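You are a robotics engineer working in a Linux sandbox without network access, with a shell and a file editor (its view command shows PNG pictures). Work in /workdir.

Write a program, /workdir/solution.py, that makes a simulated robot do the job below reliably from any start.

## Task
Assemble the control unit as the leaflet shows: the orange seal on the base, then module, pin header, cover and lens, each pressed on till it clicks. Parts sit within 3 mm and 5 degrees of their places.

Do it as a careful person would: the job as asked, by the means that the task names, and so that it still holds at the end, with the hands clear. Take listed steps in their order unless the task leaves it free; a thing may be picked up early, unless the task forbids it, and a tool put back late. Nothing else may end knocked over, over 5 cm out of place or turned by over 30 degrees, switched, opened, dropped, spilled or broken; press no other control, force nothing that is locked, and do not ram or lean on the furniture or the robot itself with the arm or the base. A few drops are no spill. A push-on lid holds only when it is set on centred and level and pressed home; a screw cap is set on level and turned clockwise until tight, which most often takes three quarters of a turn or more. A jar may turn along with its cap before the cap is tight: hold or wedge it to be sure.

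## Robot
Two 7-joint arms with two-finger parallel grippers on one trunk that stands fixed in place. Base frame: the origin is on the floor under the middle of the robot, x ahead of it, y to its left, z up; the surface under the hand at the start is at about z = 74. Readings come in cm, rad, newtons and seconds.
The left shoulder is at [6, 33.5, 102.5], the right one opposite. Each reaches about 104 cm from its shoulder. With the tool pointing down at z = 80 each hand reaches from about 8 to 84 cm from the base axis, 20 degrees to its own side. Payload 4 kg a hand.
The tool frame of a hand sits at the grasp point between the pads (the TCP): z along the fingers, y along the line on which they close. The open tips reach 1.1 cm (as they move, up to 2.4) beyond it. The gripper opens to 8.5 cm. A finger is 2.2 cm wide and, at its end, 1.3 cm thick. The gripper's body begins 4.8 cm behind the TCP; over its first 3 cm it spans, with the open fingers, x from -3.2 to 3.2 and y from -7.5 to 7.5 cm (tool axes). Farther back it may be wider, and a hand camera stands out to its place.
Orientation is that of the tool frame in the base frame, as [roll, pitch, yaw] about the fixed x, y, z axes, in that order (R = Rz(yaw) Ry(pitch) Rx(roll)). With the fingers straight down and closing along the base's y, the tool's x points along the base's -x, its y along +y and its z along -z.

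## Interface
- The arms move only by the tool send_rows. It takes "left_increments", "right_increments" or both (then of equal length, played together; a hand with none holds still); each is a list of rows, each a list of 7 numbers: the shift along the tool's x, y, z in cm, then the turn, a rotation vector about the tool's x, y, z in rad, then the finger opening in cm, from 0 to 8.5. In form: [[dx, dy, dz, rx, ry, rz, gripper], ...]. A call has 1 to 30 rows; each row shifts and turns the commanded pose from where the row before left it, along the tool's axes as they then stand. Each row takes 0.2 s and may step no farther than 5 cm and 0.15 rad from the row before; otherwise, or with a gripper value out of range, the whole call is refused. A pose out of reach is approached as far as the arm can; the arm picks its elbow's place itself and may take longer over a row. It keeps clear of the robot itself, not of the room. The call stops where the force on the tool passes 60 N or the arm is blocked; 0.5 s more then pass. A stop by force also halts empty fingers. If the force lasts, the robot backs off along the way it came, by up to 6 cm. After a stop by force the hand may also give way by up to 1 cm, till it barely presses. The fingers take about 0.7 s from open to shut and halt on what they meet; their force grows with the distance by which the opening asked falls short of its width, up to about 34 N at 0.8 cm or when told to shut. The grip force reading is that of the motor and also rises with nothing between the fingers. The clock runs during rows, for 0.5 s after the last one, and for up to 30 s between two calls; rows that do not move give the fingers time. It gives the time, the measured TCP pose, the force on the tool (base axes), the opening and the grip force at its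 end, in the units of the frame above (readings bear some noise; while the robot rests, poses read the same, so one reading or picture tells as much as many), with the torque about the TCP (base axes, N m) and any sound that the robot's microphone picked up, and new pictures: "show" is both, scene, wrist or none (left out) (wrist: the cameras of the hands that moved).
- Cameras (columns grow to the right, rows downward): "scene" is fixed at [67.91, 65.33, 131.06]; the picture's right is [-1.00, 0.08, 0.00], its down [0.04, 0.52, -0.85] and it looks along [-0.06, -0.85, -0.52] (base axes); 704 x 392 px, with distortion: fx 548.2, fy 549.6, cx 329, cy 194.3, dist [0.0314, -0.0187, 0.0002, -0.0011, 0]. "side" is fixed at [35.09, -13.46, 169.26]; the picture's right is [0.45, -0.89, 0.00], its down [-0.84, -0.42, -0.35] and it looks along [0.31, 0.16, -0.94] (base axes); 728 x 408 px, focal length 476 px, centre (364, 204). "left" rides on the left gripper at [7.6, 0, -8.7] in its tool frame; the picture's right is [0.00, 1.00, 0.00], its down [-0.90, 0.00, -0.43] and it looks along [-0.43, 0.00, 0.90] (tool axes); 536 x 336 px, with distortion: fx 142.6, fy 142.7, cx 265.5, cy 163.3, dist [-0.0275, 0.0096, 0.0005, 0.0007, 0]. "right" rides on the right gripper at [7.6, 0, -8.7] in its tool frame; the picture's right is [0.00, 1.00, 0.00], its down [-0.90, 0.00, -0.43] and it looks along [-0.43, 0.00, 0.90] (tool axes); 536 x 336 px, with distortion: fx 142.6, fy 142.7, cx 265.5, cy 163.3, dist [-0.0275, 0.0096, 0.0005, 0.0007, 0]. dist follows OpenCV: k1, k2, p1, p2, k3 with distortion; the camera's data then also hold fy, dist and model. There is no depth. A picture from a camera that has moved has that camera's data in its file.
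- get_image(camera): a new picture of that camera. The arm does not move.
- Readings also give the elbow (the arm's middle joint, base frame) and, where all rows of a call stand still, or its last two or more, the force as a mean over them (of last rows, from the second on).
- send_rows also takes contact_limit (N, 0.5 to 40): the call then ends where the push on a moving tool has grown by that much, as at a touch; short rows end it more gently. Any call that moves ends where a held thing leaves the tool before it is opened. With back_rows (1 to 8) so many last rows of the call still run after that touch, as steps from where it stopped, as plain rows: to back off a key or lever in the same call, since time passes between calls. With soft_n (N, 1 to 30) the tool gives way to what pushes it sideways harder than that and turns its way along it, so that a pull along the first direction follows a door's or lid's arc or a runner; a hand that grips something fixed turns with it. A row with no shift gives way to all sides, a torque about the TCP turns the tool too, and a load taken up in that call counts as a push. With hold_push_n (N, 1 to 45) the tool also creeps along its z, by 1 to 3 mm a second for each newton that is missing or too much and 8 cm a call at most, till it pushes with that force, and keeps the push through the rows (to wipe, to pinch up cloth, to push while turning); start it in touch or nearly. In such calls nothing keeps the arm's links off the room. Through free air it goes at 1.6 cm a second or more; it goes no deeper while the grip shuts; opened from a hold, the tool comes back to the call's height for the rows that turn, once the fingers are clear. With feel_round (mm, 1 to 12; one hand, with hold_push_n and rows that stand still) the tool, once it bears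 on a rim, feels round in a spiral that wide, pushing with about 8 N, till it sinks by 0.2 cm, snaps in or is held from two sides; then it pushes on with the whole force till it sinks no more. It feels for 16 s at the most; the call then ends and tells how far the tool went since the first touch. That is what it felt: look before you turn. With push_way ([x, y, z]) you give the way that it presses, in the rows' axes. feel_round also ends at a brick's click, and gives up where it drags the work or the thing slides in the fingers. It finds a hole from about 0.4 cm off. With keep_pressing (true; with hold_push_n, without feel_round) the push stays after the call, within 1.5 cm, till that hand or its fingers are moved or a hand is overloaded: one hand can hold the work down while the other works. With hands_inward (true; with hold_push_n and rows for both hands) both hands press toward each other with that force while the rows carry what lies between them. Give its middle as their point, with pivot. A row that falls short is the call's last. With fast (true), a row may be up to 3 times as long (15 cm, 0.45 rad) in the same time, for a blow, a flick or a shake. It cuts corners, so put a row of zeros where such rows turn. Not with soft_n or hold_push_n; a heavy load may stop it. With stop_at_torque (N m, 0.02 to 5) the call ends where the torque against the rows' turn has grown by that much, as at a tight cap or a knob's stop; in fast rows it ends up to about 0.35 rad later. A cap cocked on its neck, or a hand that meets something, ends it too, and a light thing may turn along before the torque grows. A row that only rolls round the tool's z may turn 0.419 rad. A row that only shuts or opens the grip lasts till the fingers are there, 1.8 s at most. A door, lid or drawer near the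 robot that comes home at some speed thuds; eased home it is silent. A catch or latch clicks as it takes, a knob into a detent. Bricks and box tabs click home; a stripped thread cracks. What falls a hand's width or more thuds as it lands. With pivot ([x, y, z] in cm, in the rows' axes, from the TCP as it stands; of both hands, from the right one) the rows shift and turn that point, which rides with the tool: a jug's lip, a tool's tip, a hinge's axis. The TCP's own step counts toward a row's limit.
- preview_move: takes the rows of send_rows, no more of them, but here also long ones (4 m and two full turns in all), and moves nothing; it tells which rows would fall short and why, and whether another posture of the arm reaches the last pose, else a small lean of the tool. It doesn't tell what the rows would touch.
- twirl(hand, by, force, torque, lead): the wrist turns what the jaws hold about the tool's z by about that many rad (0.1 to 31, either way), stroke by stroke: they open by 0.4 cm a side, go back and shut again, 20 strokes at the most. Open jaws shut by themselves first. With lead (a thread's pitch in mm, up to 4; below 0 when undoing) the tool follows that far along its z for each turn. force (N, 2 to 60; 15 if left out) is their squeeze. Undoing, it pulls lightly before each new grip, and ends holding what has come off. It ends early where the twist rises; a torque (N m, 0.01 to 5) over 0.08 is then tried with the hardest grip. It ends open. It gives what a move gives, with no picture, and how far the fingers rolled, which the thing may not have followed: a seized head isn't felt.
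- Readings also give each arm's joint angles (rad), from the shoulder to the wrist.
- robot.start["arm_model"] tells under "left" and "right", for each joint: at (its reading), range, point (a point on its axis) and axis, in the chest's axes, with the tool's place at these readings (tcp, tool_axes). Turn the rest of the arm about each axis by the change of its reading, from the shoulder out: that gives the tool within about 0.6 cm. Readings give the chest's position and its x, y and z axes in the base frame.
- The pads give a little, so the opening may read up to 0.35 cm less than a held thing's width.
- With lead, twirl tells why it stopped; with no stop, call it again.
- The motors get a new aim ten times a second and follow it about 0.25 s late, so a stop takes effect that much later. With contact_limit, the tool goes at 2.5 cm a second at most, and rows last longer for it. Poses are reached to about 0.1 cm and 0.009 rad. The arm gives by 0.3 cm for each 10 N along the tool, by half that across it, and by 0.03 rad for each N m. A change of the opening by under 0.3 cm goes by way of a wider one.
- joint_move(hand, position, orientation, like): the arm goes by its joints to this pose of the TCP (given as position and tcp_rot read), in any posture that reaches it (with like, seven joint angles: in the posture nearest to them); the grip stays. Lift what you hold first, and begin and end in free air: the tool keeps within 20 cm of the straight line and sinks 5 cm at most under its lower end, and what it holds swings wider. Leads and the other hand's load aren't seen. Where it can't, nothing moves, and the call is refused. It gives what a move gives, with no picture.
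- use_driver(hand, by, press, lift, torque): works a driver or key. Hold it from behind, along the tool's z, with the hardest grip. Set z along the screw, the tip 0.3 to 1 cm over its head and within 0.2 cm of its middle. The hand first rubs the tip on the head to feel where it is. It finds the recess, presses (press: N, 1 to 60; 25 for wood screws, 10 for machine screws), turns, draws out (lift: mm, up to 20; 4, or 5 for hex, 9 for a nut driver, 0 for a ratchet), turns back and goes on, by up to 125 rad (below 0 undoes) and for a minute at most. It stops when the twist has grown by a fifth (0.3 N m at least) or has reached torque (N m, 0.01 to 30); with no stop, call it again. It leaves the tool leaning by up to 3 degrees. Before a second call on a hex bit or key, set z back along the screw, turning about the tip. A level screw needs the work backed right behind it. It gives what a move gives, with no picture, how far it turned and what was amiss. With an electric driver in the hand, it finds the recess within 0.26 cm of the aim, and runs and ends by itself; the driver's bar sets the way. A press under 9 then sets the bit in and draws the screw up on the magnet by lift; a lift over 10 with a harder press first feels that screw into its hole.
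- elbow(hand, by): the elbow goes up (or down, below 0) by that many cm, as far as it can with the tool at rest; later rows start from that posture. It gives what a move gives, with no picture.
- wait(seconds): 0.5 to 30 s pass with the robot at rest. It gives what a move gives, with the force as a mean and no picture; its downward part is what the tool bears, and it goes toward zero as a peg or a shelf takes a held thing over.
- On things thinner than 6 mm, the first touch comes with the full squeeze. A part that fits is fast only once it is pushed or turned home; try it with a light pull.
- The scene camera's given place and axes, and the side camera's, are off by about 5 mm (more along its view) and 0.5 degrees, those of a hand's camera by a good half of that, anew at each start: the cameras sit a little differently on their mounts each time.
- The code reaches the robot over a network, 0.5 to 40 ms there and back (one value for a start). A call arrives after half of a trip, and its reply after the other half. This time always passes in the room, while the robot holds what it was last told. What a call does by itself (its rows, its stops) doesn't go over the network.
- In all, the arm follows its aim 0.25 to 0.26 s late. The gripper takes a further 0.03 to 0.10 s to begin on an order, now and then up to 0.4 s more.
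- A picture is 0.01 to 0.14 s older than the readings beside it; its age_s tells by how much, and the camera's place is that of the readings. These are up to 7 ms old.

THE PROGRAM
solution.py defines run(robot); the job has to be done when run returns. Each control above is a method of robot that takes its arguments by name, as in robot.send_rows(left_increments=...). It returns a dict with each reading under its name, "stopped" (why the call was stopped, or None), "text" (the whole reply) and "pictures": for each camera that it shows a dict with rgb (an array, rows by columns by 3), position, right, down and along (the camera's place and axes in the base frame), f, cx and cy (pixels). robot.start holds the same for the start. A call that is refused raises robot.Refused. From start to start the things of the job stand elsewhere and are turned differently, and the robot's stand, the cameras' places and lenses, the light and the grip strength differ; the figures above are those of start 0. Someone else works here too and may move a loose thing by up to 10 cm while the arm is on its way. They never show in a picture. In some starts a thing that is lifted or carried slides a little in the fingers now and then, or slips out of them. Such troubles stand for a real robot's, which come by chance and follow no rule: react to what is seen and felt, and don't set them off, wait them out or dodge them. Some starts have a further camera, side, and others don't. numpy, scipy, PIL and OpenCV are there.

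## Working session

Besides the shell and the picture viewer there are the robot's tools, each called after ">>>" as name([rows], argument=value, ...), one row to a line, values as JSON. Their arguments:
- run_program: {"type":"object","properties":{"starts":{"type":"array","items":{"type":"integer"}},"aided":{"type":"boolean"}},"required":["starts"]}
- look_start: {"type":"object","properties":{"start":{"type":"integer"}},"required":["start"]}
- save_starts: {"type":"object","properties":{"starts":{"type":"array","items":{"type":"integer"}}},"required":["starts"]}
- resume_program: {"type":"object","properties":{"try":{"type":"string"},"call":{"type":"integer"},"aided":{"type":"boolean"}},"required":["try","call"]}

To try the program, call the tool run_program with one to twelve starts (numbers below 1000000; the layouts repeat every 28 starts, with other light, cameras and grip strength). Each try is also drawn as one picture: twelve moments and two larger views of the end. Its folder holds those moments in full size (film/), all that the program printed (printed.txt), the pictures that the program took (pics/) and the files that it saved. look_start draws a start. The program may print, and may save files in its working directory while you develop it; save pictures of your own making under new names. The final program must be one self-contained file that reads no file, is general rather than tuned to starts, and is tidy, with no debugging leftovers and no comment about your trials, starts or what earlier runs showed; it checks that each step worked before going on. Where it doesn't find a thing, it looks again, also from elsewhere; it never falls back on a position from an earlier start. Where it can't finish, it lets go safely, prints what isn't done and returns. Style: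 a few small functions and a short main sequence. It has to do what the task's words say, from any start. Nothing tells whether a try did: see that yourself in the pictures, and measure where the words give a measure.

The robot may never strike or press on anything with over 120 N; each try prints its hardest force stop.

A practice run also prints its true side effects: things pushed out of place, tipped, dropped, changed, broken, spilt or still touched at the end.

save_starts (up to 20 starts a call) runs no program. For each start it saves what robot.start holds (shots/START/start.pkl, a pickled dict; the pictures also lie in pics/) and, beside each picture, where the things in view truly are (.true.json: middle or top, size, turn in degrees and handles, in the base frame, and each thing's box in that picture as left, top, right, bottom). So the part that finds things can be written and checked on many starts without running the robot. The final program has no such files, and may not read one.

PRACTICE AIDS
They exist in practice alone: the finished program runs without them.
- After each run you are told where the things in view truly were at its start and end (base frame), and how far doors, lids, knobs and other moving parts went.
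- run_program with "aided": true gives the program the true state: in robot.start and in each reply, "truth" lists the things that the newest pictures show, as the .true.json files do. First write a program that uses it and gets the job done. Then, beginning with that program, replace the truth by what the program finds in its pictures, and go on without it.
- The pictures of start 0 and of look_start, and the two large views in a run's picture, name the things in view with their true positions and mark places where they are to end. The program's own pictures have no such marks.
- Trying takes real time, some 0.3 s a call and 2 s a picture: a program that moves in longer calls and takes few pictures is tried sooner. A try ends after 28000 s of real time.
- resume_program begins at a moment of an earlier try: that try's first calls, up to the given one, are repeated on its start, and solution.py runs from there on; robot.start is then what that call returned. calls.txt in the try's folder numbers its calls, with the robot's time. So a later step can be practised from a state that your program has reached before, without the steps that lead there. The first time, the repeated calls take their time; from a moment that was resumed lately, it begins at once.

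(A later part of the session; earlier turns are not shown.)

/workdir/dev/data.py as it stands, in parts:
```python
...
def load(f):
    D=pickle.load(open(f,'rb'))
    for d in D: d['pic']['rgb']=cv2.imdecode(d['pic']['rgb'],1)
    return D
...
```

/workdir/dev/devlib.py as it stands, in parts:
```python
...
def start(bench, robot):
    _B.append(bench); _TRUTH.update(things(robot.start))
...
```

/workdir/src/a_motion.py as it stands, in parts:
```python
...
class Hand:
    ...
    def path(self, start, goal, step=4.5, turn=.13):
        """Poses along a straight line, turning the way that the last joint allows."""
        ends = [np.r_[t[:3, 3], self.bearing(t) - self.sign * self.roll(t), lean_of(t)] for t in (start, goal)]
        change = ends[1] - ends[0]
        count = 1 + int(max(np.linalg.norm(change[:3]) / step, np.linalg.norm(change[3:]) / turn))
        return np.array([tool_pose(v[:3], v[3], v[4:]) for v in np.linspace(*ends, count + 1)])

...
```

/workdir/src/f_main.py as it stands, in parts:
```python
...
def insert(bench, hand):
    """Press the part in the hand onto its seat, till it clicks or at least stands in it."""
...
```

```bash
cd /workdir && cat src/e_plan.py src/f_main.py dev/devlib.py
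```

```text
# ---------------------------------------------------------------- choosing a grasp

LEANS = np.radians([0, 6, -6, 12, -12, 18, -18, 25, -25, 33, -33, 42, -42, 52, -52, 62, -62, 70, -70])
TALLEST = np.array([0, 3.1, 1.35, 2, 3.1, 4.7, 3])     # what each colour can reach above the bench
PLAY = 1.3                  # how much wider than the part the fingers come down
DETOUR = 2.5                # the cost of setting a part down on the way


@dataclass
class Plan:
    part: Part
    hand: Hand
    grip: Grip
    place: np.ndarray       # where the part lies
    pick: np.ndarray        # the tool in the part's frame as it takes hold
    hold: np.ndarray        # the same once the part is in the fingers
    goal: np.ndarray        # where the part is to go
    direct: bool            # onto the unit, or else to a better place on the bench


def holds(grip):
    """Tool poses in the part's frame that leave room at the seat, and a cost for each."""
    face = np.stack(np.meshgrid(np.linspace(-.5, .5, 45) * grip.length, 0, np.linspace(*grip.heights, 12)), -1).reshape(-1, 3)
    reach = max(grip.length / 2 - 1.2, .6)
    found = []
    for lean, along, lift in itertools.product(LEANS, np.linspace(-reach, reach, 7), (0, .3, .7)):
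        floors = grip.floors or ((1.1, grip.heights[0] + .06),)
        tip = max(height + min(1.1 * abs(np.sin(lean)), (half + along * np.sign(lean)) * abs(np.tan(lean)) if half < 1 else 9)
                  for half, height in floors)
        pad = tool_pose((along, 0, tip + lift), 0, (0, lean, 0))
        x, _, z = apply(np.linalg.inv(pad), face).T
        touching = face[(np.abs(x) < 1.05) & (z < 0) & (z > -3.7)]
        if len(touching):
            tool = pose(turn=grip.heading * UP) @ pose((0, grip.aside, 0)) @ pad @ pose((0, 0, -fingertip(grip.width)))
            offset = abs(touching[:, 0].mean()) + .2 * abs(along) + grip.aside
            found += [(tool @ pose(turn=flip * UP), len(touching), offset, abs(lean)) for flip in (0, np.pi)]
    tools, area, offset, lean = map(np.array, zip(*found))
    cost = 4 * (1 - area / area.max()) ** 2 + .25 * offset + lean * (.7 + .5 * lean)
    return tools[cost < 4], cost[cost < 4]


def unit_height(bench, points):
    """How high the unit stands at each point, NaN beside it."""
    local = apply(np.linalg.inv(bench.base), points)[..., :2]
    heights = np.full(local.shape[:-1], np.nan)
    over = (np.abs(local) < corners(BASE).max(axis=0)[:2]).all(axis=-1)
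    near, tops = local[over], 0
    for _, _, top, (contour, *_) in bench.unit():
        if np.ptp(contour[:, 2]) == 0:
            tops = np.maximum(tops, top * ((near >= contour.min(axis=0)[:2]) & (near <= contour.max(axis=0)[:2])).all(axis=-1))
    heights[over] = tops
    return heights


def hindrance(bench, points, views):
    """How deep each set of points lies in things; views show where low places are free."""
    height = points[..., 2] - bench.height
    low = height < CLEAR - .7
    ceiling = np.full(low.sum(), CLEAR - .7)
    for view in views:
        ceiling = np.fmin(ceiling, view.sample(TALLEST[view.classes], points[low]))
    unit = unit_height(bench, points[low])
    depth = 20 * excess(-height, 0) + 2 * bench.overhang(points)
    depth[low] += np.minimum(excess(np.where(np.isnan(unit), ceiling, unit), height[low]), .5)
    return depth.sum(axis=-1)


def pose_costs(bench, hand, grip, tools, views):
    """The cost of having the hand at these poses, and of rising from them."""
    cost = np.maximum(hand.strain(tools), hand.strain(raised(tools, CLEAR)))
    possible = np.isfinite(cost)
    cost[possible] += hindrance(bench, apply(tools[possible], hand_outline(grip.width, grip.width + PLAY)), views)
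    return cost


def plans(bench, part, place, views, goals, direct, tried):
    """(cost, plan) for the best ways to bring a part to one of the goals, which are (pose, cost)."""
    found = []
    sways = np.array([pose(turn=(angle, 0, 0)) for angle in ((0,) if direct else (0, .09, -.09, .18, -.18))])
    for hand, grip in itertools.product(bench.hands, part.grips):
        if direct and not grip.floors:
            continue
        tools, cost = holds(grip)
        picks = (part.alike(np.eye(4))[:, None, None] @ tools @ sways[:, None]).reshape(-1, *tools.shape)
        taking = pose_costs(bench, hand, grip, place @ picks, views)
        taking += np.tile(np.abs(sways[:, 1, 2]) * (6 + 20 * (np.ptp(grip.heights) < .8)), part.symmetry)[:, None]
        for plan in tried:
            taking += .5 * (np.abs(place @ picks - plan.place @ plan.pick).max(axis=(-1, -2)) < .5)
        giving = np.array([pose_costs(bench, hand, grip, goal @ tools, bench.base_views if direct else bench.overview) + extra
                           for goal, extra in goals])
        total = cost + taking.min(axis=0) + giving.min(axis=0)
        found += [(total[i], Plan(part, hand, grip, place, picks[taking[:, i].argmin(), i], tools[i],
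                                  goals[giving[:, i].argmin()][0], direct))
                  for i in np.argsort(total)[:8] if np.isfinite(total[i])]
    return found


def rests(bench, part):
    """Poses on the free bench for a part, with a cost that is least when it is turned as on the unit."""
    point = free_spots(bench, np.abs(corners(part.model)[:, :2]).max() + 2.5)[0]
    turns = np.arange(-6, 6) * np.pi / 6
    poses = resting(part.model, point, part.turns[0], np.arctan2(bench.base[1, 0], bench.base[0, 0]) + turns)
    return list(zip(poses, DETOUR + .2 * np.abs(turns)))


def choose(bench, part, place, views, tried):
    """The best plan that the arm can follow."""
    seats = [(seat, 0) for seat in part.alike(bench.base @ pose(part.seat))]
    options = plans(bench, part, place, views, seats, True, tried)
    relayed = bool(tried) and not tried[-1].direct
    if min((cost for cost, _ in options), default=np.inf) > DETOUR + 1 + 5 * relayed:
        survey(bench)
        options += plans(bench, part, place, views, rests(bench, part), False, tried)
    for cost, plan in sorted(options, key=lambda option: option[0]):
        pick, put = place @ plan.pick, plan.goal @ plan.hold
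        call_up(bench, plan.hand)
        if plan.hand.reaches(raised(pick, CLEAR), pick, raised(pick, CLEAR), raised(put, CLEAR), put):
            report_plan(cost, plan, place)  # DEV
            return plan
    raise Setback(f"no hand can take the {part.name} as it lies")


# ---------------------------------------------------------------- assembling

BACK = pose((0, 0, -2.5))   # the last stretch of the way to a part runs along the fingers
FIRM = 9                    # newtons that press a part home
SQUEEZE = .55               # how much less than a part's width the fingers are asked for
ATTEMPTS = 8                # for each part


def take(bench, plan):
    """Look at a part once more from just above it, and close the fingers on it."""
    hand, part = plan.hand, plan.part
    view = look(bench, hand, plan.place @ plan.pick @ BACK)
    place, shares = best_fit([Belief(part.model, plan.place, (.2, .2, .01, .005, .005, .05))], [view])
    report(bench, 'hover', part, place, shares, [view])  # DEV
    if shares[0] < ENOUGH:
        raise Setback(f"the {part.name} is no longer where it was")
    grasp = place @ plan.pick
    hand.set_grip(plan.grip.width + PLAY)
    for goal, step in ((grasp @ BACK, .6), (grasp @ pose((0, 0, -.6)), .3), (grasp, .15)):
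        hand.move(goal, step=step, contact_limit=TOUCH)
        if np.linalg.norm(between(hand.tool, goal)[0]) > .4:
            raise Setback(f"something is in the way to the {part.name}")
        hand.settle(goal)
    hand.set_grip(plan.grip.width - SQUEEZE)
    log('  took %.2f' % hand.opening, between(grasp, hand.tool)[0], hand.force, hand.reply[hand.side + '_gripper_force'])  # DEV
    if abs(hand.opening - plan.grip.width) > .3:
        raise Setback(f"the fingers missed the {part.name}")
    hand.task = plan
    hand.move(raised(hand.tool, 1.5), step=.5)


def push(hand, goal, force):
    """Go down to a pose, and beyond it, till the push is that firm. Gives the height that is left."""
    hand.stay(2)
    idle = hand.force[2]
    for level in np.arange(hand.tool[2, 3] - goal[2, 3] - .4, -1, -.4):
        missing = force - (hand.force[2] - idle)
        if missing < 2 or not hand.move(raised(goal, level), step=.1, contact_limit=min(missing, force)):
            break
    log('  pushed', between(goal, hand.tool)[0], '%.1f' % (hand.force[2] - idle), hand.clicks, hand.reply['stopped'])  # DEV
    return hand.tool[2, 3] - goal[2, 3]


def circle_down(hand, goal):
    """Come down in a narrowing spiral, so that the seal slips over the collar of the base."""
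    turns = np.linspace(0, 1, 28)
    offsets = np.c_[.42 * (1 - turns) * np.cos(21 * turns), .42 * (1 - turns) * np.sin(21 * turns), .8 - .45 * turns]
    hand.move(raised(goal, .8), step=.2, contact_limit=TOUCH)
    hand.move(*[pose(offset) @ goal for offset in offsets], contact_limit=2 * FIRM)


def insert(bench, hand):
    """Press the part in the hand onto its seat, till it clicks or at least stands in it."""
    plan, clicks = hand.task, hand.clicks
    part, hover = plan.part, plan.part.entry + .8
    for _ in range(3):
        locate_unit(bench, hand)
        plan.goal = min(part.alike(bench.base @ pose(part.seat)), key=lambda seat: np.linalg.norm(between(seat, plan.goal)[1]))
        goal = plan.goal @ plan.hold
        travel(bench, hand, goal)
        hand.move(raised(goal, hover), step=.6, contact_limit=TOUCH)
        hand.settle(raised(goal, hover))
        peek(bench, hand)  # DEV
        if not part.clicks:
            circle_down(hand, goal)
        left = push(hand, goal, FIRM if part.clicks else TOUCH)
        if hand.clicks > clicks or abs(left) < .25:
            return
        hand.move(raised(hand.tool, hover), step=.5)
    raise Setback(f"the {part.name} does not go home")


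def set_down(bench, hand):
    """Stand the part in the hand on the bench."""
    goal = hand.task.goal @ hand.task.hold
    travel(bench, hand, goal)
    if hand.move(raised(goal, 1), step=.6, contact_limit=TOUCH):
        push(hand, goal, 3)


def let_go(bench, hand):
    """Open the fingers a little, draw them out and rise."""
    if hand.task:
        bench.points[hand.task.part.name] = middle_of(hand.task.part.model, hand.tool @ np.linalg.inv(hand.task.hold))
    hand.task = None
    if hand.grip < WIDE:
        if hand.grip < hand.opening - .3:
            hand.set_grip(hand.opening + PLAY)
        hand.move(hand.tool @ BACK, step=.6)
        travel(bench, hand, hand.tool)
        hand.set_grip(WIDE)


def put_away(bench, hand):
    """Free a hand after a setback, setting down what it still holds."""
    if hand.holding:
        plan = hand.task
        plan.goal, _ = min(rests(bench, plan.part), key=lambda rest: rest[1] + pose_costs(
            bench, hand, plan.grip, (rest[0] @ plan.hold)[None], bench.overview)[0])
        with suppress(Setback):
            set_down(bench, hand)
    with suppress(Setback):
        let_go(bench, hand)


def sits(bench, part):
    """Whether the part is seen at its seat; one that has yet to click may stand a little proud."""
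    locate_unit(bench, maybe=part)
    seat = bench.base @ pose(part.seat)
    place, shares = best_fit([Belief(part.model, seat, (.3, .3, .3, part.tilt / 3, part.tilt / 3, .1))], bench.base_views)
    shift, turn = np.linalg.norm(between(seat, place), axis=1) / (3 if part.clicks else 1)
    report(bench, 'sits', part, place, shares, bench.base_views, seat)  # DEV
    return np.median(shares) > ENOUGH and shift < .17 and turn < .04


def press(bench, part):
    """Press with closed fingers on a part that stands in its seat; True if it clicks or is all the way down."""
    top = apply(bench.base @ pose(part.seat), corners(part.model)[:, 2].max() * UP[None])[0]
    hand = bench.nearest(top)
    tool, clicks = hand.facing(top, 1.5, fingertip(0) * UP), hand.clicks
    call_up(bench, hand)
    travel(bench, hand, raised(tool, 1))
    hand.set_grip(0)
    hand.move(raised(tool, 1), step=.6, contact_limit=TOUCH)
    hand.settle(raised(tool, 1))
    left = push(hand, tool, FIRM + 4)
    hand.move(raised(tool, 2), step=.6)
    hand.set_grip(WIDE)
    return hand.clicks > clicks or abs(left) < .05


def bring(bench, part, tried):
    """Take a part and press it onto the unit, or set it down where it can be taken better."""
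    place, views = locate(bench, part, [part.model])
    plan = choose(bench, part, place, views, tried)
    tried.append(plan)
    take(bench, plan)
    (insert if plan.direct else set_down)(bench, plan.hand)
    let_go(bench, plan.hand)


def install(bench, part):
    """Bring a part onto the unit; True once it is heard or seen to be home."""
    clicks, tried = bench.clicks, []
    for _ in range(ATTEMPTS):
        try:
            bring(bench, part, tried)
        except Setback as setback:
            print(f"Trying again: {setback}.")
            log('SETBACK', setback)  # DEV
            for hand in bench.hands:
                put_away(bench, hand)
        if part.clicks and bench.clicks > clicks:
            return True
        with suppress(Setback):
            if sits(bench, part) and (not part.clicks or press(bench, part)):
                return True
    return False


def run(robot):
    bench = Bench(robot)
    start(bench, robot)  # DEV
    try:
        for hand in bench.hands:
            hand.move(hand.home)
        survey(bench)
        feel_height(bench)
        for hand in bench.hands:
            locate_unit(bench, hand, calibrate=True)
        for part in PARTS:
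            if not install(bench, part):
                break
            bench.fitted.append(part)
    except Setback as setback:
        print(f"Stopping: {setback}.")
    for hand in bench.hands:
        with suppress(Setback):
            put_away(bench, hand)
            travel(bench, hand, hand.home)
    missing = [part.name for part in PARTS[len(bench.fitted):]]
    print(f"Not fitted: {', '.join(missing)}." if missing else "The control unit is assembled.")

# ---- dev only
import pickle, time
np.set_printoptions(precision=2, suppress=True, linewidth=170)
_LOG = open('log.txt', 'w'); _T0 = time.time(); _TRUTH = {}; _PICS = []; _REC = []; _B = []
NAMES = {'base':'housing base','seal':'frame seal','module':'driver module','header':'pin header','cover':'housing cover','lens':'signal lens'}
HALF = {'base':.74,'seal':.2,'module':.9,'header':1.77,'cover':1.48,'lens':.85}
def log(*a): print(*a, file=_LOG, flush=True)
def things(r):
    t = r.get('truth')
    if isinstance(t, dict): t = t.get('things', t)
    return {x['name']: x for x in t} if t else {}
def start(bench, robot):
    _B.append(bench); _TRUTH.update(things(robot.start))
def note(hand):
    r = hand.reply
    extra = [l for l in r['text'].split('\n') if not l.startswith(('left_', 'right_', 'chest', 'time_s')) and 'joints allow' not in l and l.strip()]
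    extra = [l.split('; the commanded')[0].replace('the force on the tool changed by as much as was asked', 'touch') for l in extra]
    if extra: log('    >', hand.side, '%.0fs' % r['time_s'], hand.tool[:3, 3], ' | '.join(extra)[:230])
def seen(hand, reply):
    for n, t in things(reply).items():
        o = _TRUTH.get(n)
        if o and np.linalg.norm(np.subtract(o['centre'], t['centre'])) > .6 and not (hand.task and NAMES[hand.task.part.name] == n):
            log('    moved', n, o['centre'], '->', t['centre'], t['yaw'], t['tilt'])
    _TRUTH.update(things(reply))
    p = dict(reply['pictures'][hand.side]); p['rgb'] = cv2.imencode('.png', p['rgb'])[1]
    _PICS.append(dict(side=hand.side, tool=hand.tool.copy(), pic=p, truth=dict(_TRUTH), opening=hand.opening, grip=hand.grip, q=hand.reply[hand.side + '_joint angles']))
    return reply
def report(bench, tag, part, place, shares, views, expected=None):
    mid = middle_of(part.model, place); yaw = np.degrees(np.arctan2(place[1, 0], place[0, 0])); tilt = np.degrees(np.arccos(np.clip(place[2, 2], -1, 1)))
    s = '%-7s %-6s %s #%d at %s yaw %.0f tilt %.1f share %s' % (tag, part.name, views[0].hand.side[0], len(_PICS) - 1, mid, yaw, tilt, shares)
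    t = _TRUTH.get(NAMES[part.name])
    if t:
        per = 360 / part.symmetry
        s += ' | err %s yaw %.0f true tilt %d' % (apply(place, HALF[part.name] * UP[None])[0] - t['centre'], (yaw - t['yaw'] + per / 2) % per - per / 2, t['tilt'])
    if expected is not None:
        d = between(expected, place); s += ' | vs expected %s %s' % (d[0], np.degrees(d[1]).round(1))
    log(s)
    _REC.append(dict(tag=tag, part=part.name, place=place, shares=shares, last=len(_PICS) - 1, n=len(views), mount=views[0].hand.mount.copy(), expected=expected, fitted=len(bench.fitted), height=bench.height))
def report_plan(cost, plan, place):
    k, g = place @ plan.pick, plan.goal @ plan.hold
    log('PLAN %s cost %.2f %s width %.1f hold %s lean %.0f/%.0f roll %.1f/%.1f direct %s  [%.0fs real]' % (plan.part.name, cost, plan.hand.side, plan.grip.width, plan.hold[:3, 3], np.degrees(np.linalg.norm(lean_of(k))), np.degrees(np.linalg.norm(lean_of(g))), plan.hand.roll(k), plan.hand.roll(g), plan.direct, time.time() - _T0))
def finish(bench):
    log('END real %.0fs cpu %.0fs sim %.0fs pictures %d' % (time.time() - _T0, time.process_time(), max(h.reply['time_s'] for h in bench.hands), len(_PICS)))
    pickle.dump((_PICS, _REC), open('rec.pkl', 'wb'))
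import ctypes, glob as _glob
try: ctypes.CDLL(_glob.glob(np.__path__[0] + '.libs/libscipy_openblas*')[0]).scipy_openblas_set_num_threads64_(1)
except Exception as e: log('blas', e)
cv2.setNumThreads(1)
def wrapped(f):
    def run(robot):
        try: f(robot)
        except Exception:
            import traceback; log(traceback.format_exc()); print('DEV CRASH')
        finally:
            if _B: finish(_B[0])
    return run
run = wrapped(run)
def peek(bench, hand):
    if not _TRUTH: return
    seen(hand, hand.robot.get_image(camera=hand.side)); plan = hand.task
    t, b = _TRUTH[NAMES[plan.part.name]], _TRUTH[NAMES['base']]
    seat = pose(b['centre'], np.radians(b['yaw']) * UP) @ pose(plan.part.seat)
    mine = apply(hand.tool @ np.linalg.inv(plan.hold), HALF[plan.part.name] * UP[None])[0]; per = 360 / plan.part.symmetry
    log('  truly off', apply(np.linalg.inv(seat), np.array([t['centre']]))[0, :2], 'slid %.2f' % (mine[2] - t['centre'][2]), 'tilt', t['tilt'], 'yaw %.0f' % ((t['yaw'] - b['yaw'] + per / 2) % per - per / 2))
```

```bash
cd /workdir && ls runs | tail -30; cat dev/brief.py lg.sh dev/ed.py; grep -rn "pop" runs/016*/log.txt | head -20; ls start0/pics
```

```text
013_start20
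013_start25
013_start6
014_start0
014_start1
014_start20
014_start25
014_start6
014_start9
015_start0
015_start1
015_start13
015_start2
015_start26
015_start3
015_start4
015_start5
015_start6
015_start8
016_start0
016_start1
016_start13
016_start2
016_start24
016_start26
016_start3
016_start5
016_start6
016_start8
016_start9
import sys,re
for run in sys.argv[1:]:
    print('==',run);o=''
    for l in open(f'/workdir/runs/{run}/log.txt'):
        l=re.sub(r'\[ +','[',re.sub(r' +\]',']',re.sub(' +',' ',l.strip())));l=re.sub(r'(?<!\d)(-?)0\.',r'\1.',l)
        if m:=re.match(r'PLAN (\w+) cost (\S+) (\w)\w+ width (\S+) .* lean (\S+) roll \S+ direct (\w)',l):
            if o: print(o)
            o=f"{m[1]} c{m[2]} {m[3]} w{m[4]} L{m[5]}{' RELAY' if m[6]=='F' else ''}"
        elif m:=re.match(r'truly off (\[.*\]) slid (\S+) tilt (\S+) yaw (\S+)',l):
            x,y=map(lambda v:float(v) if v.strip('-.') else 0,m[1][1:-1].split());o+=' | %.0f,%.0f s%.0f t%s y%s'%(x*10,y*10,float(m[2])*10,m[3],m[4])
        elif m:=re.match(r'pushed \[\S+ \S+ (\S+)\]',l): o+=' p%.0f'%(-10*(float(m[1]) if m[1].strip('-.') else 0))
        elif 'snap' in l: o+=' SNAP'
        elif 'thud' in l: o+=' THUD'
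        elif 'out of reach' in l or 'blocked' in l: o+=' OOR'
        elif l.startswith('SETBACK'): o+=' <'+l[8:].replace('the ','').replace('has slipped out of fingers','slip')+'>'
        elif m:=re.match(r'sits .* share \[(\S+) (\S+) (\S+)\].*true tilt (\d+) \| vs expected (.*)',l):
            if float(m[2] if m[2].strip('-.') else 0)>.2: o+=f' sits {m[5]}'
        elif l.startswith('Traceback'): o+=' CRASH'
    print(o.replace('-0,','0,').replace(',-0',',0').replace('s-0','s0').replace('y-0','y0'))
#!/bin/bash
# lg.sh run from to
sed -e 's/stopped in row \([0-9]*\) ([a-z]* hand)/row \1/' -e 's/  */ /g' -e 's/\[ /[/g' -e 's/ \]/]/g' -e 's/the force on the tool changed by as much as was asked.*/touch/' runs/$1/log.txt | grep -n "" | sed -n "${2:-1},${3:-400}p" | cut -c1-${W:-200}
def sub(f,a,b):
    f='/workdir/src/'+f;s=open(f).read(); assert s.count(a)==1,(f,a,s.count(a)); open(f,'w').write(s.replace(a,b))
def swap(f,start,end,new):
    f='/workdir/src/'+f;s=open(f).read();a=s.index(start);b=s.index(end,a+1) if end else len(s);open(f,'w').write(s[:a]+new+s[b:])
runs/016_start2/log.txt:81:    > right 759s [46.28  3.88 79.72] heard: pop
runs/016_start5/log.txt:65:    > right 651s [49.17 -8.37 78.16] heard: pop
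000_left.json
000_left.png
000_right.json
000_right.png
000_scene.json
000_scene.png
000_side.json
000_side.png
```

View /workdir/start0/pics/000_scene.png

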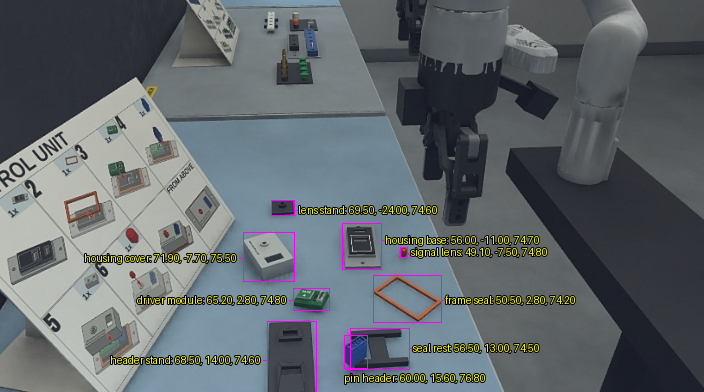

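```bash
cd /workdir && W=230 ./lg.sh 016_start2 70 90; echo; W=230 ./lg.sh 016_start5 52 85; python3 dev/brief.py $(cd runs; ls -d 016*)
```

```text
70: moved signal lens [66.3, -12.0, 74.8] -> [57.9, -6.9, 74.7] -134.0 90
71:locate base l #72 at [48.9 6.37 74.76] yaw 42 tilt 0.1 share [0.73 0.69 0.75] | err [-0. 0.07 0.05] yaw -0 true tilt 0
72:sits lens l #72 at [47.83 5.4 78.01] yaw 42 tilt 0.0 share [0. 0. 0.] | err [-10.07 12.3 3.36] yaw -4 true tilt 90 | vs expected [0.09 -0.01 -0.06] [-0. 0. 0.5]
73:locate lens r #75 at [53.56 -5.59 78.3] yaw -88 tilt 90.1 share [0. -0. -0.] | err [-4.37 1.36 3.6] yaw -14 true tilt 90
74:locate lens r #78 at [57.95 -6.93 74.57] yaw 123 tilt 86.8 share [0.94 0.95 0.96] | err [0.02 0. -0.12] yaw -13 true tilt 90
75:PLAN lens cost 2.55 right width 1.3 hold [-2.08 0. 2.26] lean 17/70 roll 1.7/-0.0 direct True [1102s real]
76:hover lens r #79 at [57.89 -6.88 74.67] yaw 123 tilt 86.8 share [0.94] | err [-0.04 0.06 -0.03] yaw -13 true tilt 90
77: took 1.26 [0.01 0.01 -0.05] [0.3 -0.1 0.6] 23.4
78:locate base r #80 at [48.9 6.26 74.75] yaw 42 tilt 0.1 share [0.83] | err [0. -0.04 0.04] yaw -0 true tilt 0
79: truly off [-0.1 -0.01] slid 0.12 tilt 3 yaw -3
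80: > right 758s [46.16 3.92 79.76] heard: snap
81: > right 759s [46.28 3.88 79.72] heard: pop
82: pushed [0.2 0.03 0.] 7.1 2 None
83: > right 767s [44.48 1.8 82.46] right hand out of reach, approached as far as the arm can: row 2 (row 2: joint 4 at its end (1 is at the shoulder); short by 3.3 cm and 0.105 rad)
84: > right 769s [44.4 1.49 82.52] right hand out of reach, approached as far as the arm can: row 2 (row 2: joint 4 at its end (1 is at the shoulder); short by 3.3 cm and 0.122 rad)
85: > right 770s [44.35 1.24 82.58] right hand out of reach, approached as far as the arm can: row 2 (row 2: joint 4 at its end (1 is at the shoulder); short by 3.3 cm and 0.122 rad)
86:END real 1194s cpu 113s sim 770s pictures 82

52:hover header r #55 at [73.3 -5.26 75.78] yaw 82 tilt 0.1 share [0.89] | err [0. 0.04 -0.03] yaw -1 true tilt 0
53: took 2.80 [0.02 -0.03 -0.01] [-0.2 -0.6 0.5] 25.1
54:locate base r #56 at [49.29 -6.61 74.75] yaw -93 tilt 0.2 share [0.8] | err [-0.01 -0.01 0.04] yaw -0 true tilt 0
55: truly off [0. 0.04] slid 0.20 tilt 1 yaw 0
56: > right 580s [49.15 -9.81 78.81] heard: snap | row 5: touch
57: pushed [0.03 0.03 -0.18] 1.6 1 row 5: touch
58: moved pin header [49.2, -9.3, 77.9] -> [49.2, -9.3, 76.8] 86.0 0
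59:locate cover r #60 at [55.32 -29.86 75.48] yaw -94 tilt 0.5 share [0.82 0.87 0.88] | err [-0.08 0.04 -0.01] yaw -0 true tilt 0
60:PLAN cover cost 0.92 right width 5.5 hold [1.82 0. 2.7] lean 6/6 roll 1.4/0.9 direct True [901s real]
61:hover cover r #61 at [55.33 -29.88 75.48] yaw -94 tilt 0.3 share [0.87] | err [-0.07 0.02 -0.01] yaw -0 true tilt 0
62: took 5.49 [-0.03 -0.02 -0.04] [-0.1 -0.2 0.1] 24.7
63:locate base r #62 at [49.3 -6.63 74.75] yaw -93 tilt 0.1 share [0.5] | err [0. -0.03 0.04] yaw 0 true tilt 0
64: truly off [0.1 0.01] slid 0.17 tilt 4 yaw 0
65: > right 651s [49.17 -8.37 78.16] heard: pop
66: > right 653s [49.15 -8.47 77.95] row 3: touch
67: pushed [-0.06 -0.06 -0.36] 1.9 1 row 3: touch
68:locate base r #64 at [49.27 -6.68 74.75] yaw -93 tilt 0.1 share [0.49] | err [-0.03 0.02 0.04] yaw 0 true tilt 0
69: truly off [0. -0.] slid 0.14 tilt 2 yaw 0
70: > right 684s [49.24 -8.32 77.87] heard: snap | row 6: touch
71: pushed [0.15 0.06 -0.3] 0.1 2 row 6: touch
72: moved housing cover [49.3, -6.7, 80.8] -> [49.3, -6.5, 76.4] -93.0 0
73:locate lens r #68 at [59.62 -1.71 74.81] yaw 1 tilt 0.1 share [0.94 0.95 0.96] | err [-0.08 -0.01 0.06] yaw -8 true tilt 0
74:PLAN lens cost 0.11 left width 1.3 hold [0. 0. 3.09] lean 0/0 roll -0.6/0.9 direct True [1116s real]
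75:hover lens l #69 at [59.59 -1.75 74.8] yaw 1 tilt 0.0 share [0.97] | err [-0.11 -0.05 0.05] yaw -8 true tilt 0
76: took 1.25 [0.05 -0.03 0.01] [0.4 0. 0.1] 24.2
77:locate base l #70 at [49.21 -6.55 74.75] yaw -93 tilt 0.1 share [0.81] | err [-0.09 -0.05 0.04] yaw -0 true tilt 0
78: truly off [0.03 -0.08] slid -0.18 tilt 1 yaw 11
79: > left 754s [49.31 -5.06 80.34] row 5: touch
80: pushed [0.03 -0.01 0.02] 0.3 1 row 5: touch
81: moved signal lens [49.3, -5.0, 79.7] -> [49.3, -5.1, 78.2] 68.0 0
82:locate base r #74 at [49.18 -6.49 74.77] yaw -93 tilt 0.1 share [0.67 0.65 0.61] | err [-0.02 0.01 0.06] yaw -0 true tilt 0
83:sits lens r #74 at [49.23 -5.01 78.19] yaw -91 tilt 0.0 share [0.81 0.85 0.77] | err [-0.07 0.09 0.04] yaw -9 true tilt 0 | vs expected [0.05 -0.02 0.12] [-0. 0. 1.6]
84: > right 807s [49.27 -4.97 81.43] heard: snap
85: > right 808s [49.24 -4.95 81.45] row 5: touch
== 016_start0
seal c.00 l w5.8 L0/0 | 0,-1 s-0 t1 y-1 p0 sits [-.02 .08 .11] [-.5 .1 -.]
module c.35 r w3.2 L2/6 | -2,0 s1 t1 y0 SNAP p-0
header c.00 l w1.4 L0/0 | 1,-2 s1 t0 y0 SNAP p-0
cover c.19 r w5.5 L0/0 | -2,-1 s7 t1 y0 SNAP p8
lens c.11 l w1.3 L0/0 | 1,1 s0 t0 y14 SNAP p-0
== 016_start1
seal c.34 l w5.8 L9/0 | -1,-0 s-1 t2 y0 p0 sits [.03 -. .03] [.2 .4 -.5]
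module c.00 l w3.2 L8/0 | -0,-0 s0 t0 y-1 SNAP p0
header c.21 l w2.8 L12/12 | 1,-0 s-0 t1 y0 SNAP p-0
cover c.19 l w5.5 L0/0 | -1,-0 s-0 t0 y1 SNAP p1
lens c.11 r w1.3 L0/0 | -2,-1 s-1 t5 y-5 SNAP p-0
== 016_start13
seal c.00 r w5.8 L0/0 | -1,-1 s-1 t0 y0 p-0 sits [-.01 -.09 .04] [1.3 -.9 .]
module c.05 l w3.2 L8/0 | 0,-2 s1 t1 y0 SNAP p1
header c2.04 r w2.8 L65/25 | -1,-1 s0 t0 y0 SNAP p0
cover c1.01 r w5.5 L0/0 | -1,-1 s0 t0 y0 SNAP p1
lens c.11 l w1.3 L0/0 | 0,-1 s-1 t3 y-4 SNAP p0
== 016_start2
seal c3.54 l w.5 L5/0 RELAY <seal slip>
seal c.16 l w5.8 L16/0 <seal slip>
seal c.50 l w5.8 L0/0 | 0,0 s0 t1 y-1 p0 sits [-.06 .02 .03] [.3 -.6 .3]
module c.00 l w3.2 L4/0 | 1,-1 s1 t2 y1 SNAP p1
header c.00 l w1.4 L0/0 | -0,2 s0 t0 y1 SNAP p0
cover c.19 r w5.5 L0/0 | -1,-1 s-0 t0 y0 SNAP p1
lens c.11 r w1.3 L0/0 <lens slip>
lens c2.55 r w1.3 L17/70 | -1,0 s1 t3 y-3 SNAP p0 OOR OOR OOR
== 016_start24
seal c.00 r w5.8 L0/0 <seal slip>
seal c.36 r w5.8 L0/0 | -1,0 s-0 t1 y0 p2 sits [-.01 .06 .06] [-.4 -.3 -.2]
module c.89 r w4.6 L28/0 | 2,1 s2 t4 y0 p4 | 0,2 s2 t4 y0 p6 | 1,1 s2 t4 y0 p4 <module does not go home> p5
module c.00 r w3.2 L8/0 | -4,1 s-0 t0 y-1 p4 | -2,1 s6 t8 y0 p8 | -1,-0 s6 t11 y0 p7 <module does not go home> p7
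module c.00 r w3.2 L8/0 <module slip>
module c.00 r w3.2 L8/0 | -3,1 s3 t3 y-1 SNAP p3
header c.71 l w2.8 L33/33 | 1,-0 s2 t0 y0 SNAP p1
cover c.28 r w5.5 L0/0 | 0,1 s1 t1 y0 SNAP p1
lens c.11 r w1.3 L0/0 | 1,0 s-1 t0 y-1 SNAP p1
== 016_start26
seal c2.50 l w5.8 L0/0 RELAY <seal slip>
seal c.00 r w5.8 L0/0 | 0,-1 s0 t1 y0 <seal slip> sits [.05 -.01 .06] [-.5 -.6 .1]
module c.64 r w4.6 L8/0 | 0,-2 s4 t6 y0 SNAP <module slip>
header c1.36 r w1.4 L33/33 | 1,-1 s0 t1 y0 SNAP p0
cover c.19 r w5.5 L0/0 <cover slip>
cover c.49 r w5.5 L0/0 | -1,-0 s-0 t0 y0 SNAP p0
lens c.20 r w1.3 L12/12 | 0,0 s-1 t2 y-10 SNAP p0
== 016_start3
seal c.06 l w5.8 L0/0 | 1,0 s-1 t1 y0 p0 sits [.01 .01 .14] [.9 -1.1 -.]
module c.00 l w3.2 L8/0 | -1,0 s-1 t0 y0 SNAP p-1
header c.00 r w1.4 L0/0 | 1,0 s0 t2 y0 SNAP p-0
cover c.19 r w5.5 L0/0 | 1,1 s1 t0 y1 SNAP p1
lens c.11 r w1.3 L0/0 | -1,-1 s-1 t1 y-11 SNAP p0
== 016_start5
seal c.37 l w5.8 L9/0 <seal slip>
seal c.00 l w5.8 L0/0 | 0,-1 s-0 t0 y0 p0 sits [.05 .08 .1] [.2 -.1 -.2]
module c.00 l w4.6 L8/0 <module slip>
module c.00 r w4.6 L8/0 <module slip>
module c.06 l w4.6 L8/0 | 1,-1 s1 t3 y0 SNAP p1
header c.30 r w2.8 L12/12 | 0,0 s2 t1 y0 SNAP p2
cover c.92 r w5.5 L6/6 | 1,0 s2 t4 y0 p4 | 0,0 s1 t2 y0 SNAP p3
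lens c.11 l w1.3 L0/0 | 0,-1 s-2 t1 y11 p-0 sits [.05 -.02 .12] [-. . 1.6] SNAP p2
== 016_start6
seal c.00 l w5.8 L0/0 | 0,-1 s-0 t1 y-1 p1 sits [.01 .02 .08] [.1 .6 -.]
module c.00 l w4.6 L6/0 <module slip>
module c.00 l w3.2 L8/0 <module slip>
module c.00 l w3.2 L8/0 | -2,-1 s0 t0 y0 SNAP p0
header c.00 r w2.8 L0/0 | -1,-0 s2 t0 y1 SNAP p2
cover c.57 r w5.5 L12/12 | 1,0 s7 t0 y0 SNAP p8
lens c.11 l w1.3 L0/0 | -1,-1 s0 t0 y12 SNAP p1
== 016_start8
seal c2.50 l w5.8 L10/0 RELAY p0
seal c.00 r w5.8 L0/0 <seal slip> <seal is not to be seen> <seal is not to be seen> <seal is not to be seen> <seal is not to be seen> <seal is not to be seen> <seal is not to be seen>
== 016_start9
seal c.00 l w5.8 L0/0 | 0,1 s-1 t1 y0 p0 sits [-. -.06 .03] [1. .3 .2]
module c.00 l w4.6 L7/0 | -0,1 s1 t3 y0 SNAP p1
header c.00 l w1.4 L0/0 | -0,0 s-0 t0 y0 SNAP p-0
cover c.96 l w5.5 L25/25 | 0,1 s6 t0 y0 SNAP p6
lens c.11 l w1.3 L0/0 | -2,0 s0 t2 y-3 SNAP p1
```

```bash
cd /workdir && grep -c "heard: pop" runs/*/log.txt | grep -v ":0"; grep -h -o "heard: [a-z, ]*" runs/*/log.txt | sort | uniq -c; tail -3 runs/016_start2/calls.txt; tail -3 runs/016_start5/calls.txt; ls runs/016_start2; cat runs/016_start2/printed.txt; python3 - <<'E'
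import pickle
d=pickle.load(open('shots/0/start.pkl','rb'));print(d.keys())
E
```

```text
runs/016_start2/log.txt:1
runs/016_start5/log.txt:1
      2 heard: pop
     44 heard: snap
     29 heard: snap 
      1 heard: thud
      1 heard: thud 
      2 heard: thud, thud
475 767.3 s send_rows
476 768.9 s send_rows
477 770.5 s send_rows
500 811.5 s send_rows
501 812.4 s send_rows
502 816.1 s send_rows
calls.txt
film
film.png
log.txt
pics
printed.txt
rec.pkl
solution.py
Trying again: the seal has slipped out of the fingers.
Trying again: the seal has slipped out of the fingers.
Trying again: the lens has slipped out of the fingers.
The control unit is assembled.
dict_keys(['stopped', 'text', 'time_s', 'left_position', 'left_tcp_rot', 'left_ft_force', 'left_torque', 'left_opening', 'left_gripper_force', 'left_joint angles', 'left_elbow', 'right_position', 'right_tcp_rot', 'right_ft_force', 'right_torque', 'right_opening', 'right_gripper_force', 'right_joint angles', 'right_elbow', 'chest position', 'chest axes', 'pictures', 'arm_model'])
```

```bash
cd /workdir && cat > /tmp/t.py <<'E'
import pickle,numpy as np,sys
sys.path.insert(0,'/workdir')
d=pickle.load(open('/workdir/shots/0/start.pkl','rb'))
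for j in d['arm_model']['right']['joints'] if 'joints' in d['arm_model']['right'] else d['arm_model']['right']: print(j)
P,R=pickle.load(open('/workdir/runs/016_start2/rec.pkl','rb'))
for p in P[-3:]:
    t=p['tool'];s=np.array([6,33.5*(1 if p['side']=='left' else -1),102.5]);print(t[:3,3].round(1),t[:3,2].round(2),np.linalg.norm(t[:3,3]-31*t[:3,2]-s).round(1),p['q'])
import glob
L=[]
for f in glob.glob('/workdir/runs/016*/rec.pkl'):
    for p in pickle.load(open(f,'rb'))[0]:
        t=p['tool'];s=np.array([6,33.5*(1 if p['side']=='left' else -1),102.5]);L.append((np.linalg.norm(t[:3,3]-31*t[:3,2]-s),p['q'][3]))
L=np.array(sorted(L));print(L[:8].round(2),L[::100].round(2))
E
python3 /tmp/t.py
```

```text
at
range
point
axis
slides
tcp
tool_axes
[56.5 -5.5 80.8] [ 0.21 -0.2  -0.96] 56.4 [0.248, 1.0, -0.792, 1.403, 1.052, 1.182, 1.026]
[43.6  1.8 83.8] [-0. -0. -1.] 53.2 [0.375, 0.805, -0.641, 1.538, 0.539, 0.988, -0.461]
[46.2  3.9 80.9] [ 0.7   0.63 -0.34] 28.0 [1.176, 1.227, 0.531, 2.438, -0.044, -1.621, -0.552]
[[27.97  2.44]
 [36.15  2.18]
 [36.16  2.18]
 [40.79  2.03]
 [41.89  1.99]
 [42.    1.98]
 [42.02  1.99]
 [42.1   1.97]] [[27.97  2.44]
 [52.06  1.62]
 [55.2   1.48]
 [57.9   1.33]
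 [58.94  1.3 ]
 [60.37  1.22]
 [62.58  1.14]
 [65.13  1.  ]
 [68.18  0.79]
 [71.15  0.55]]
```

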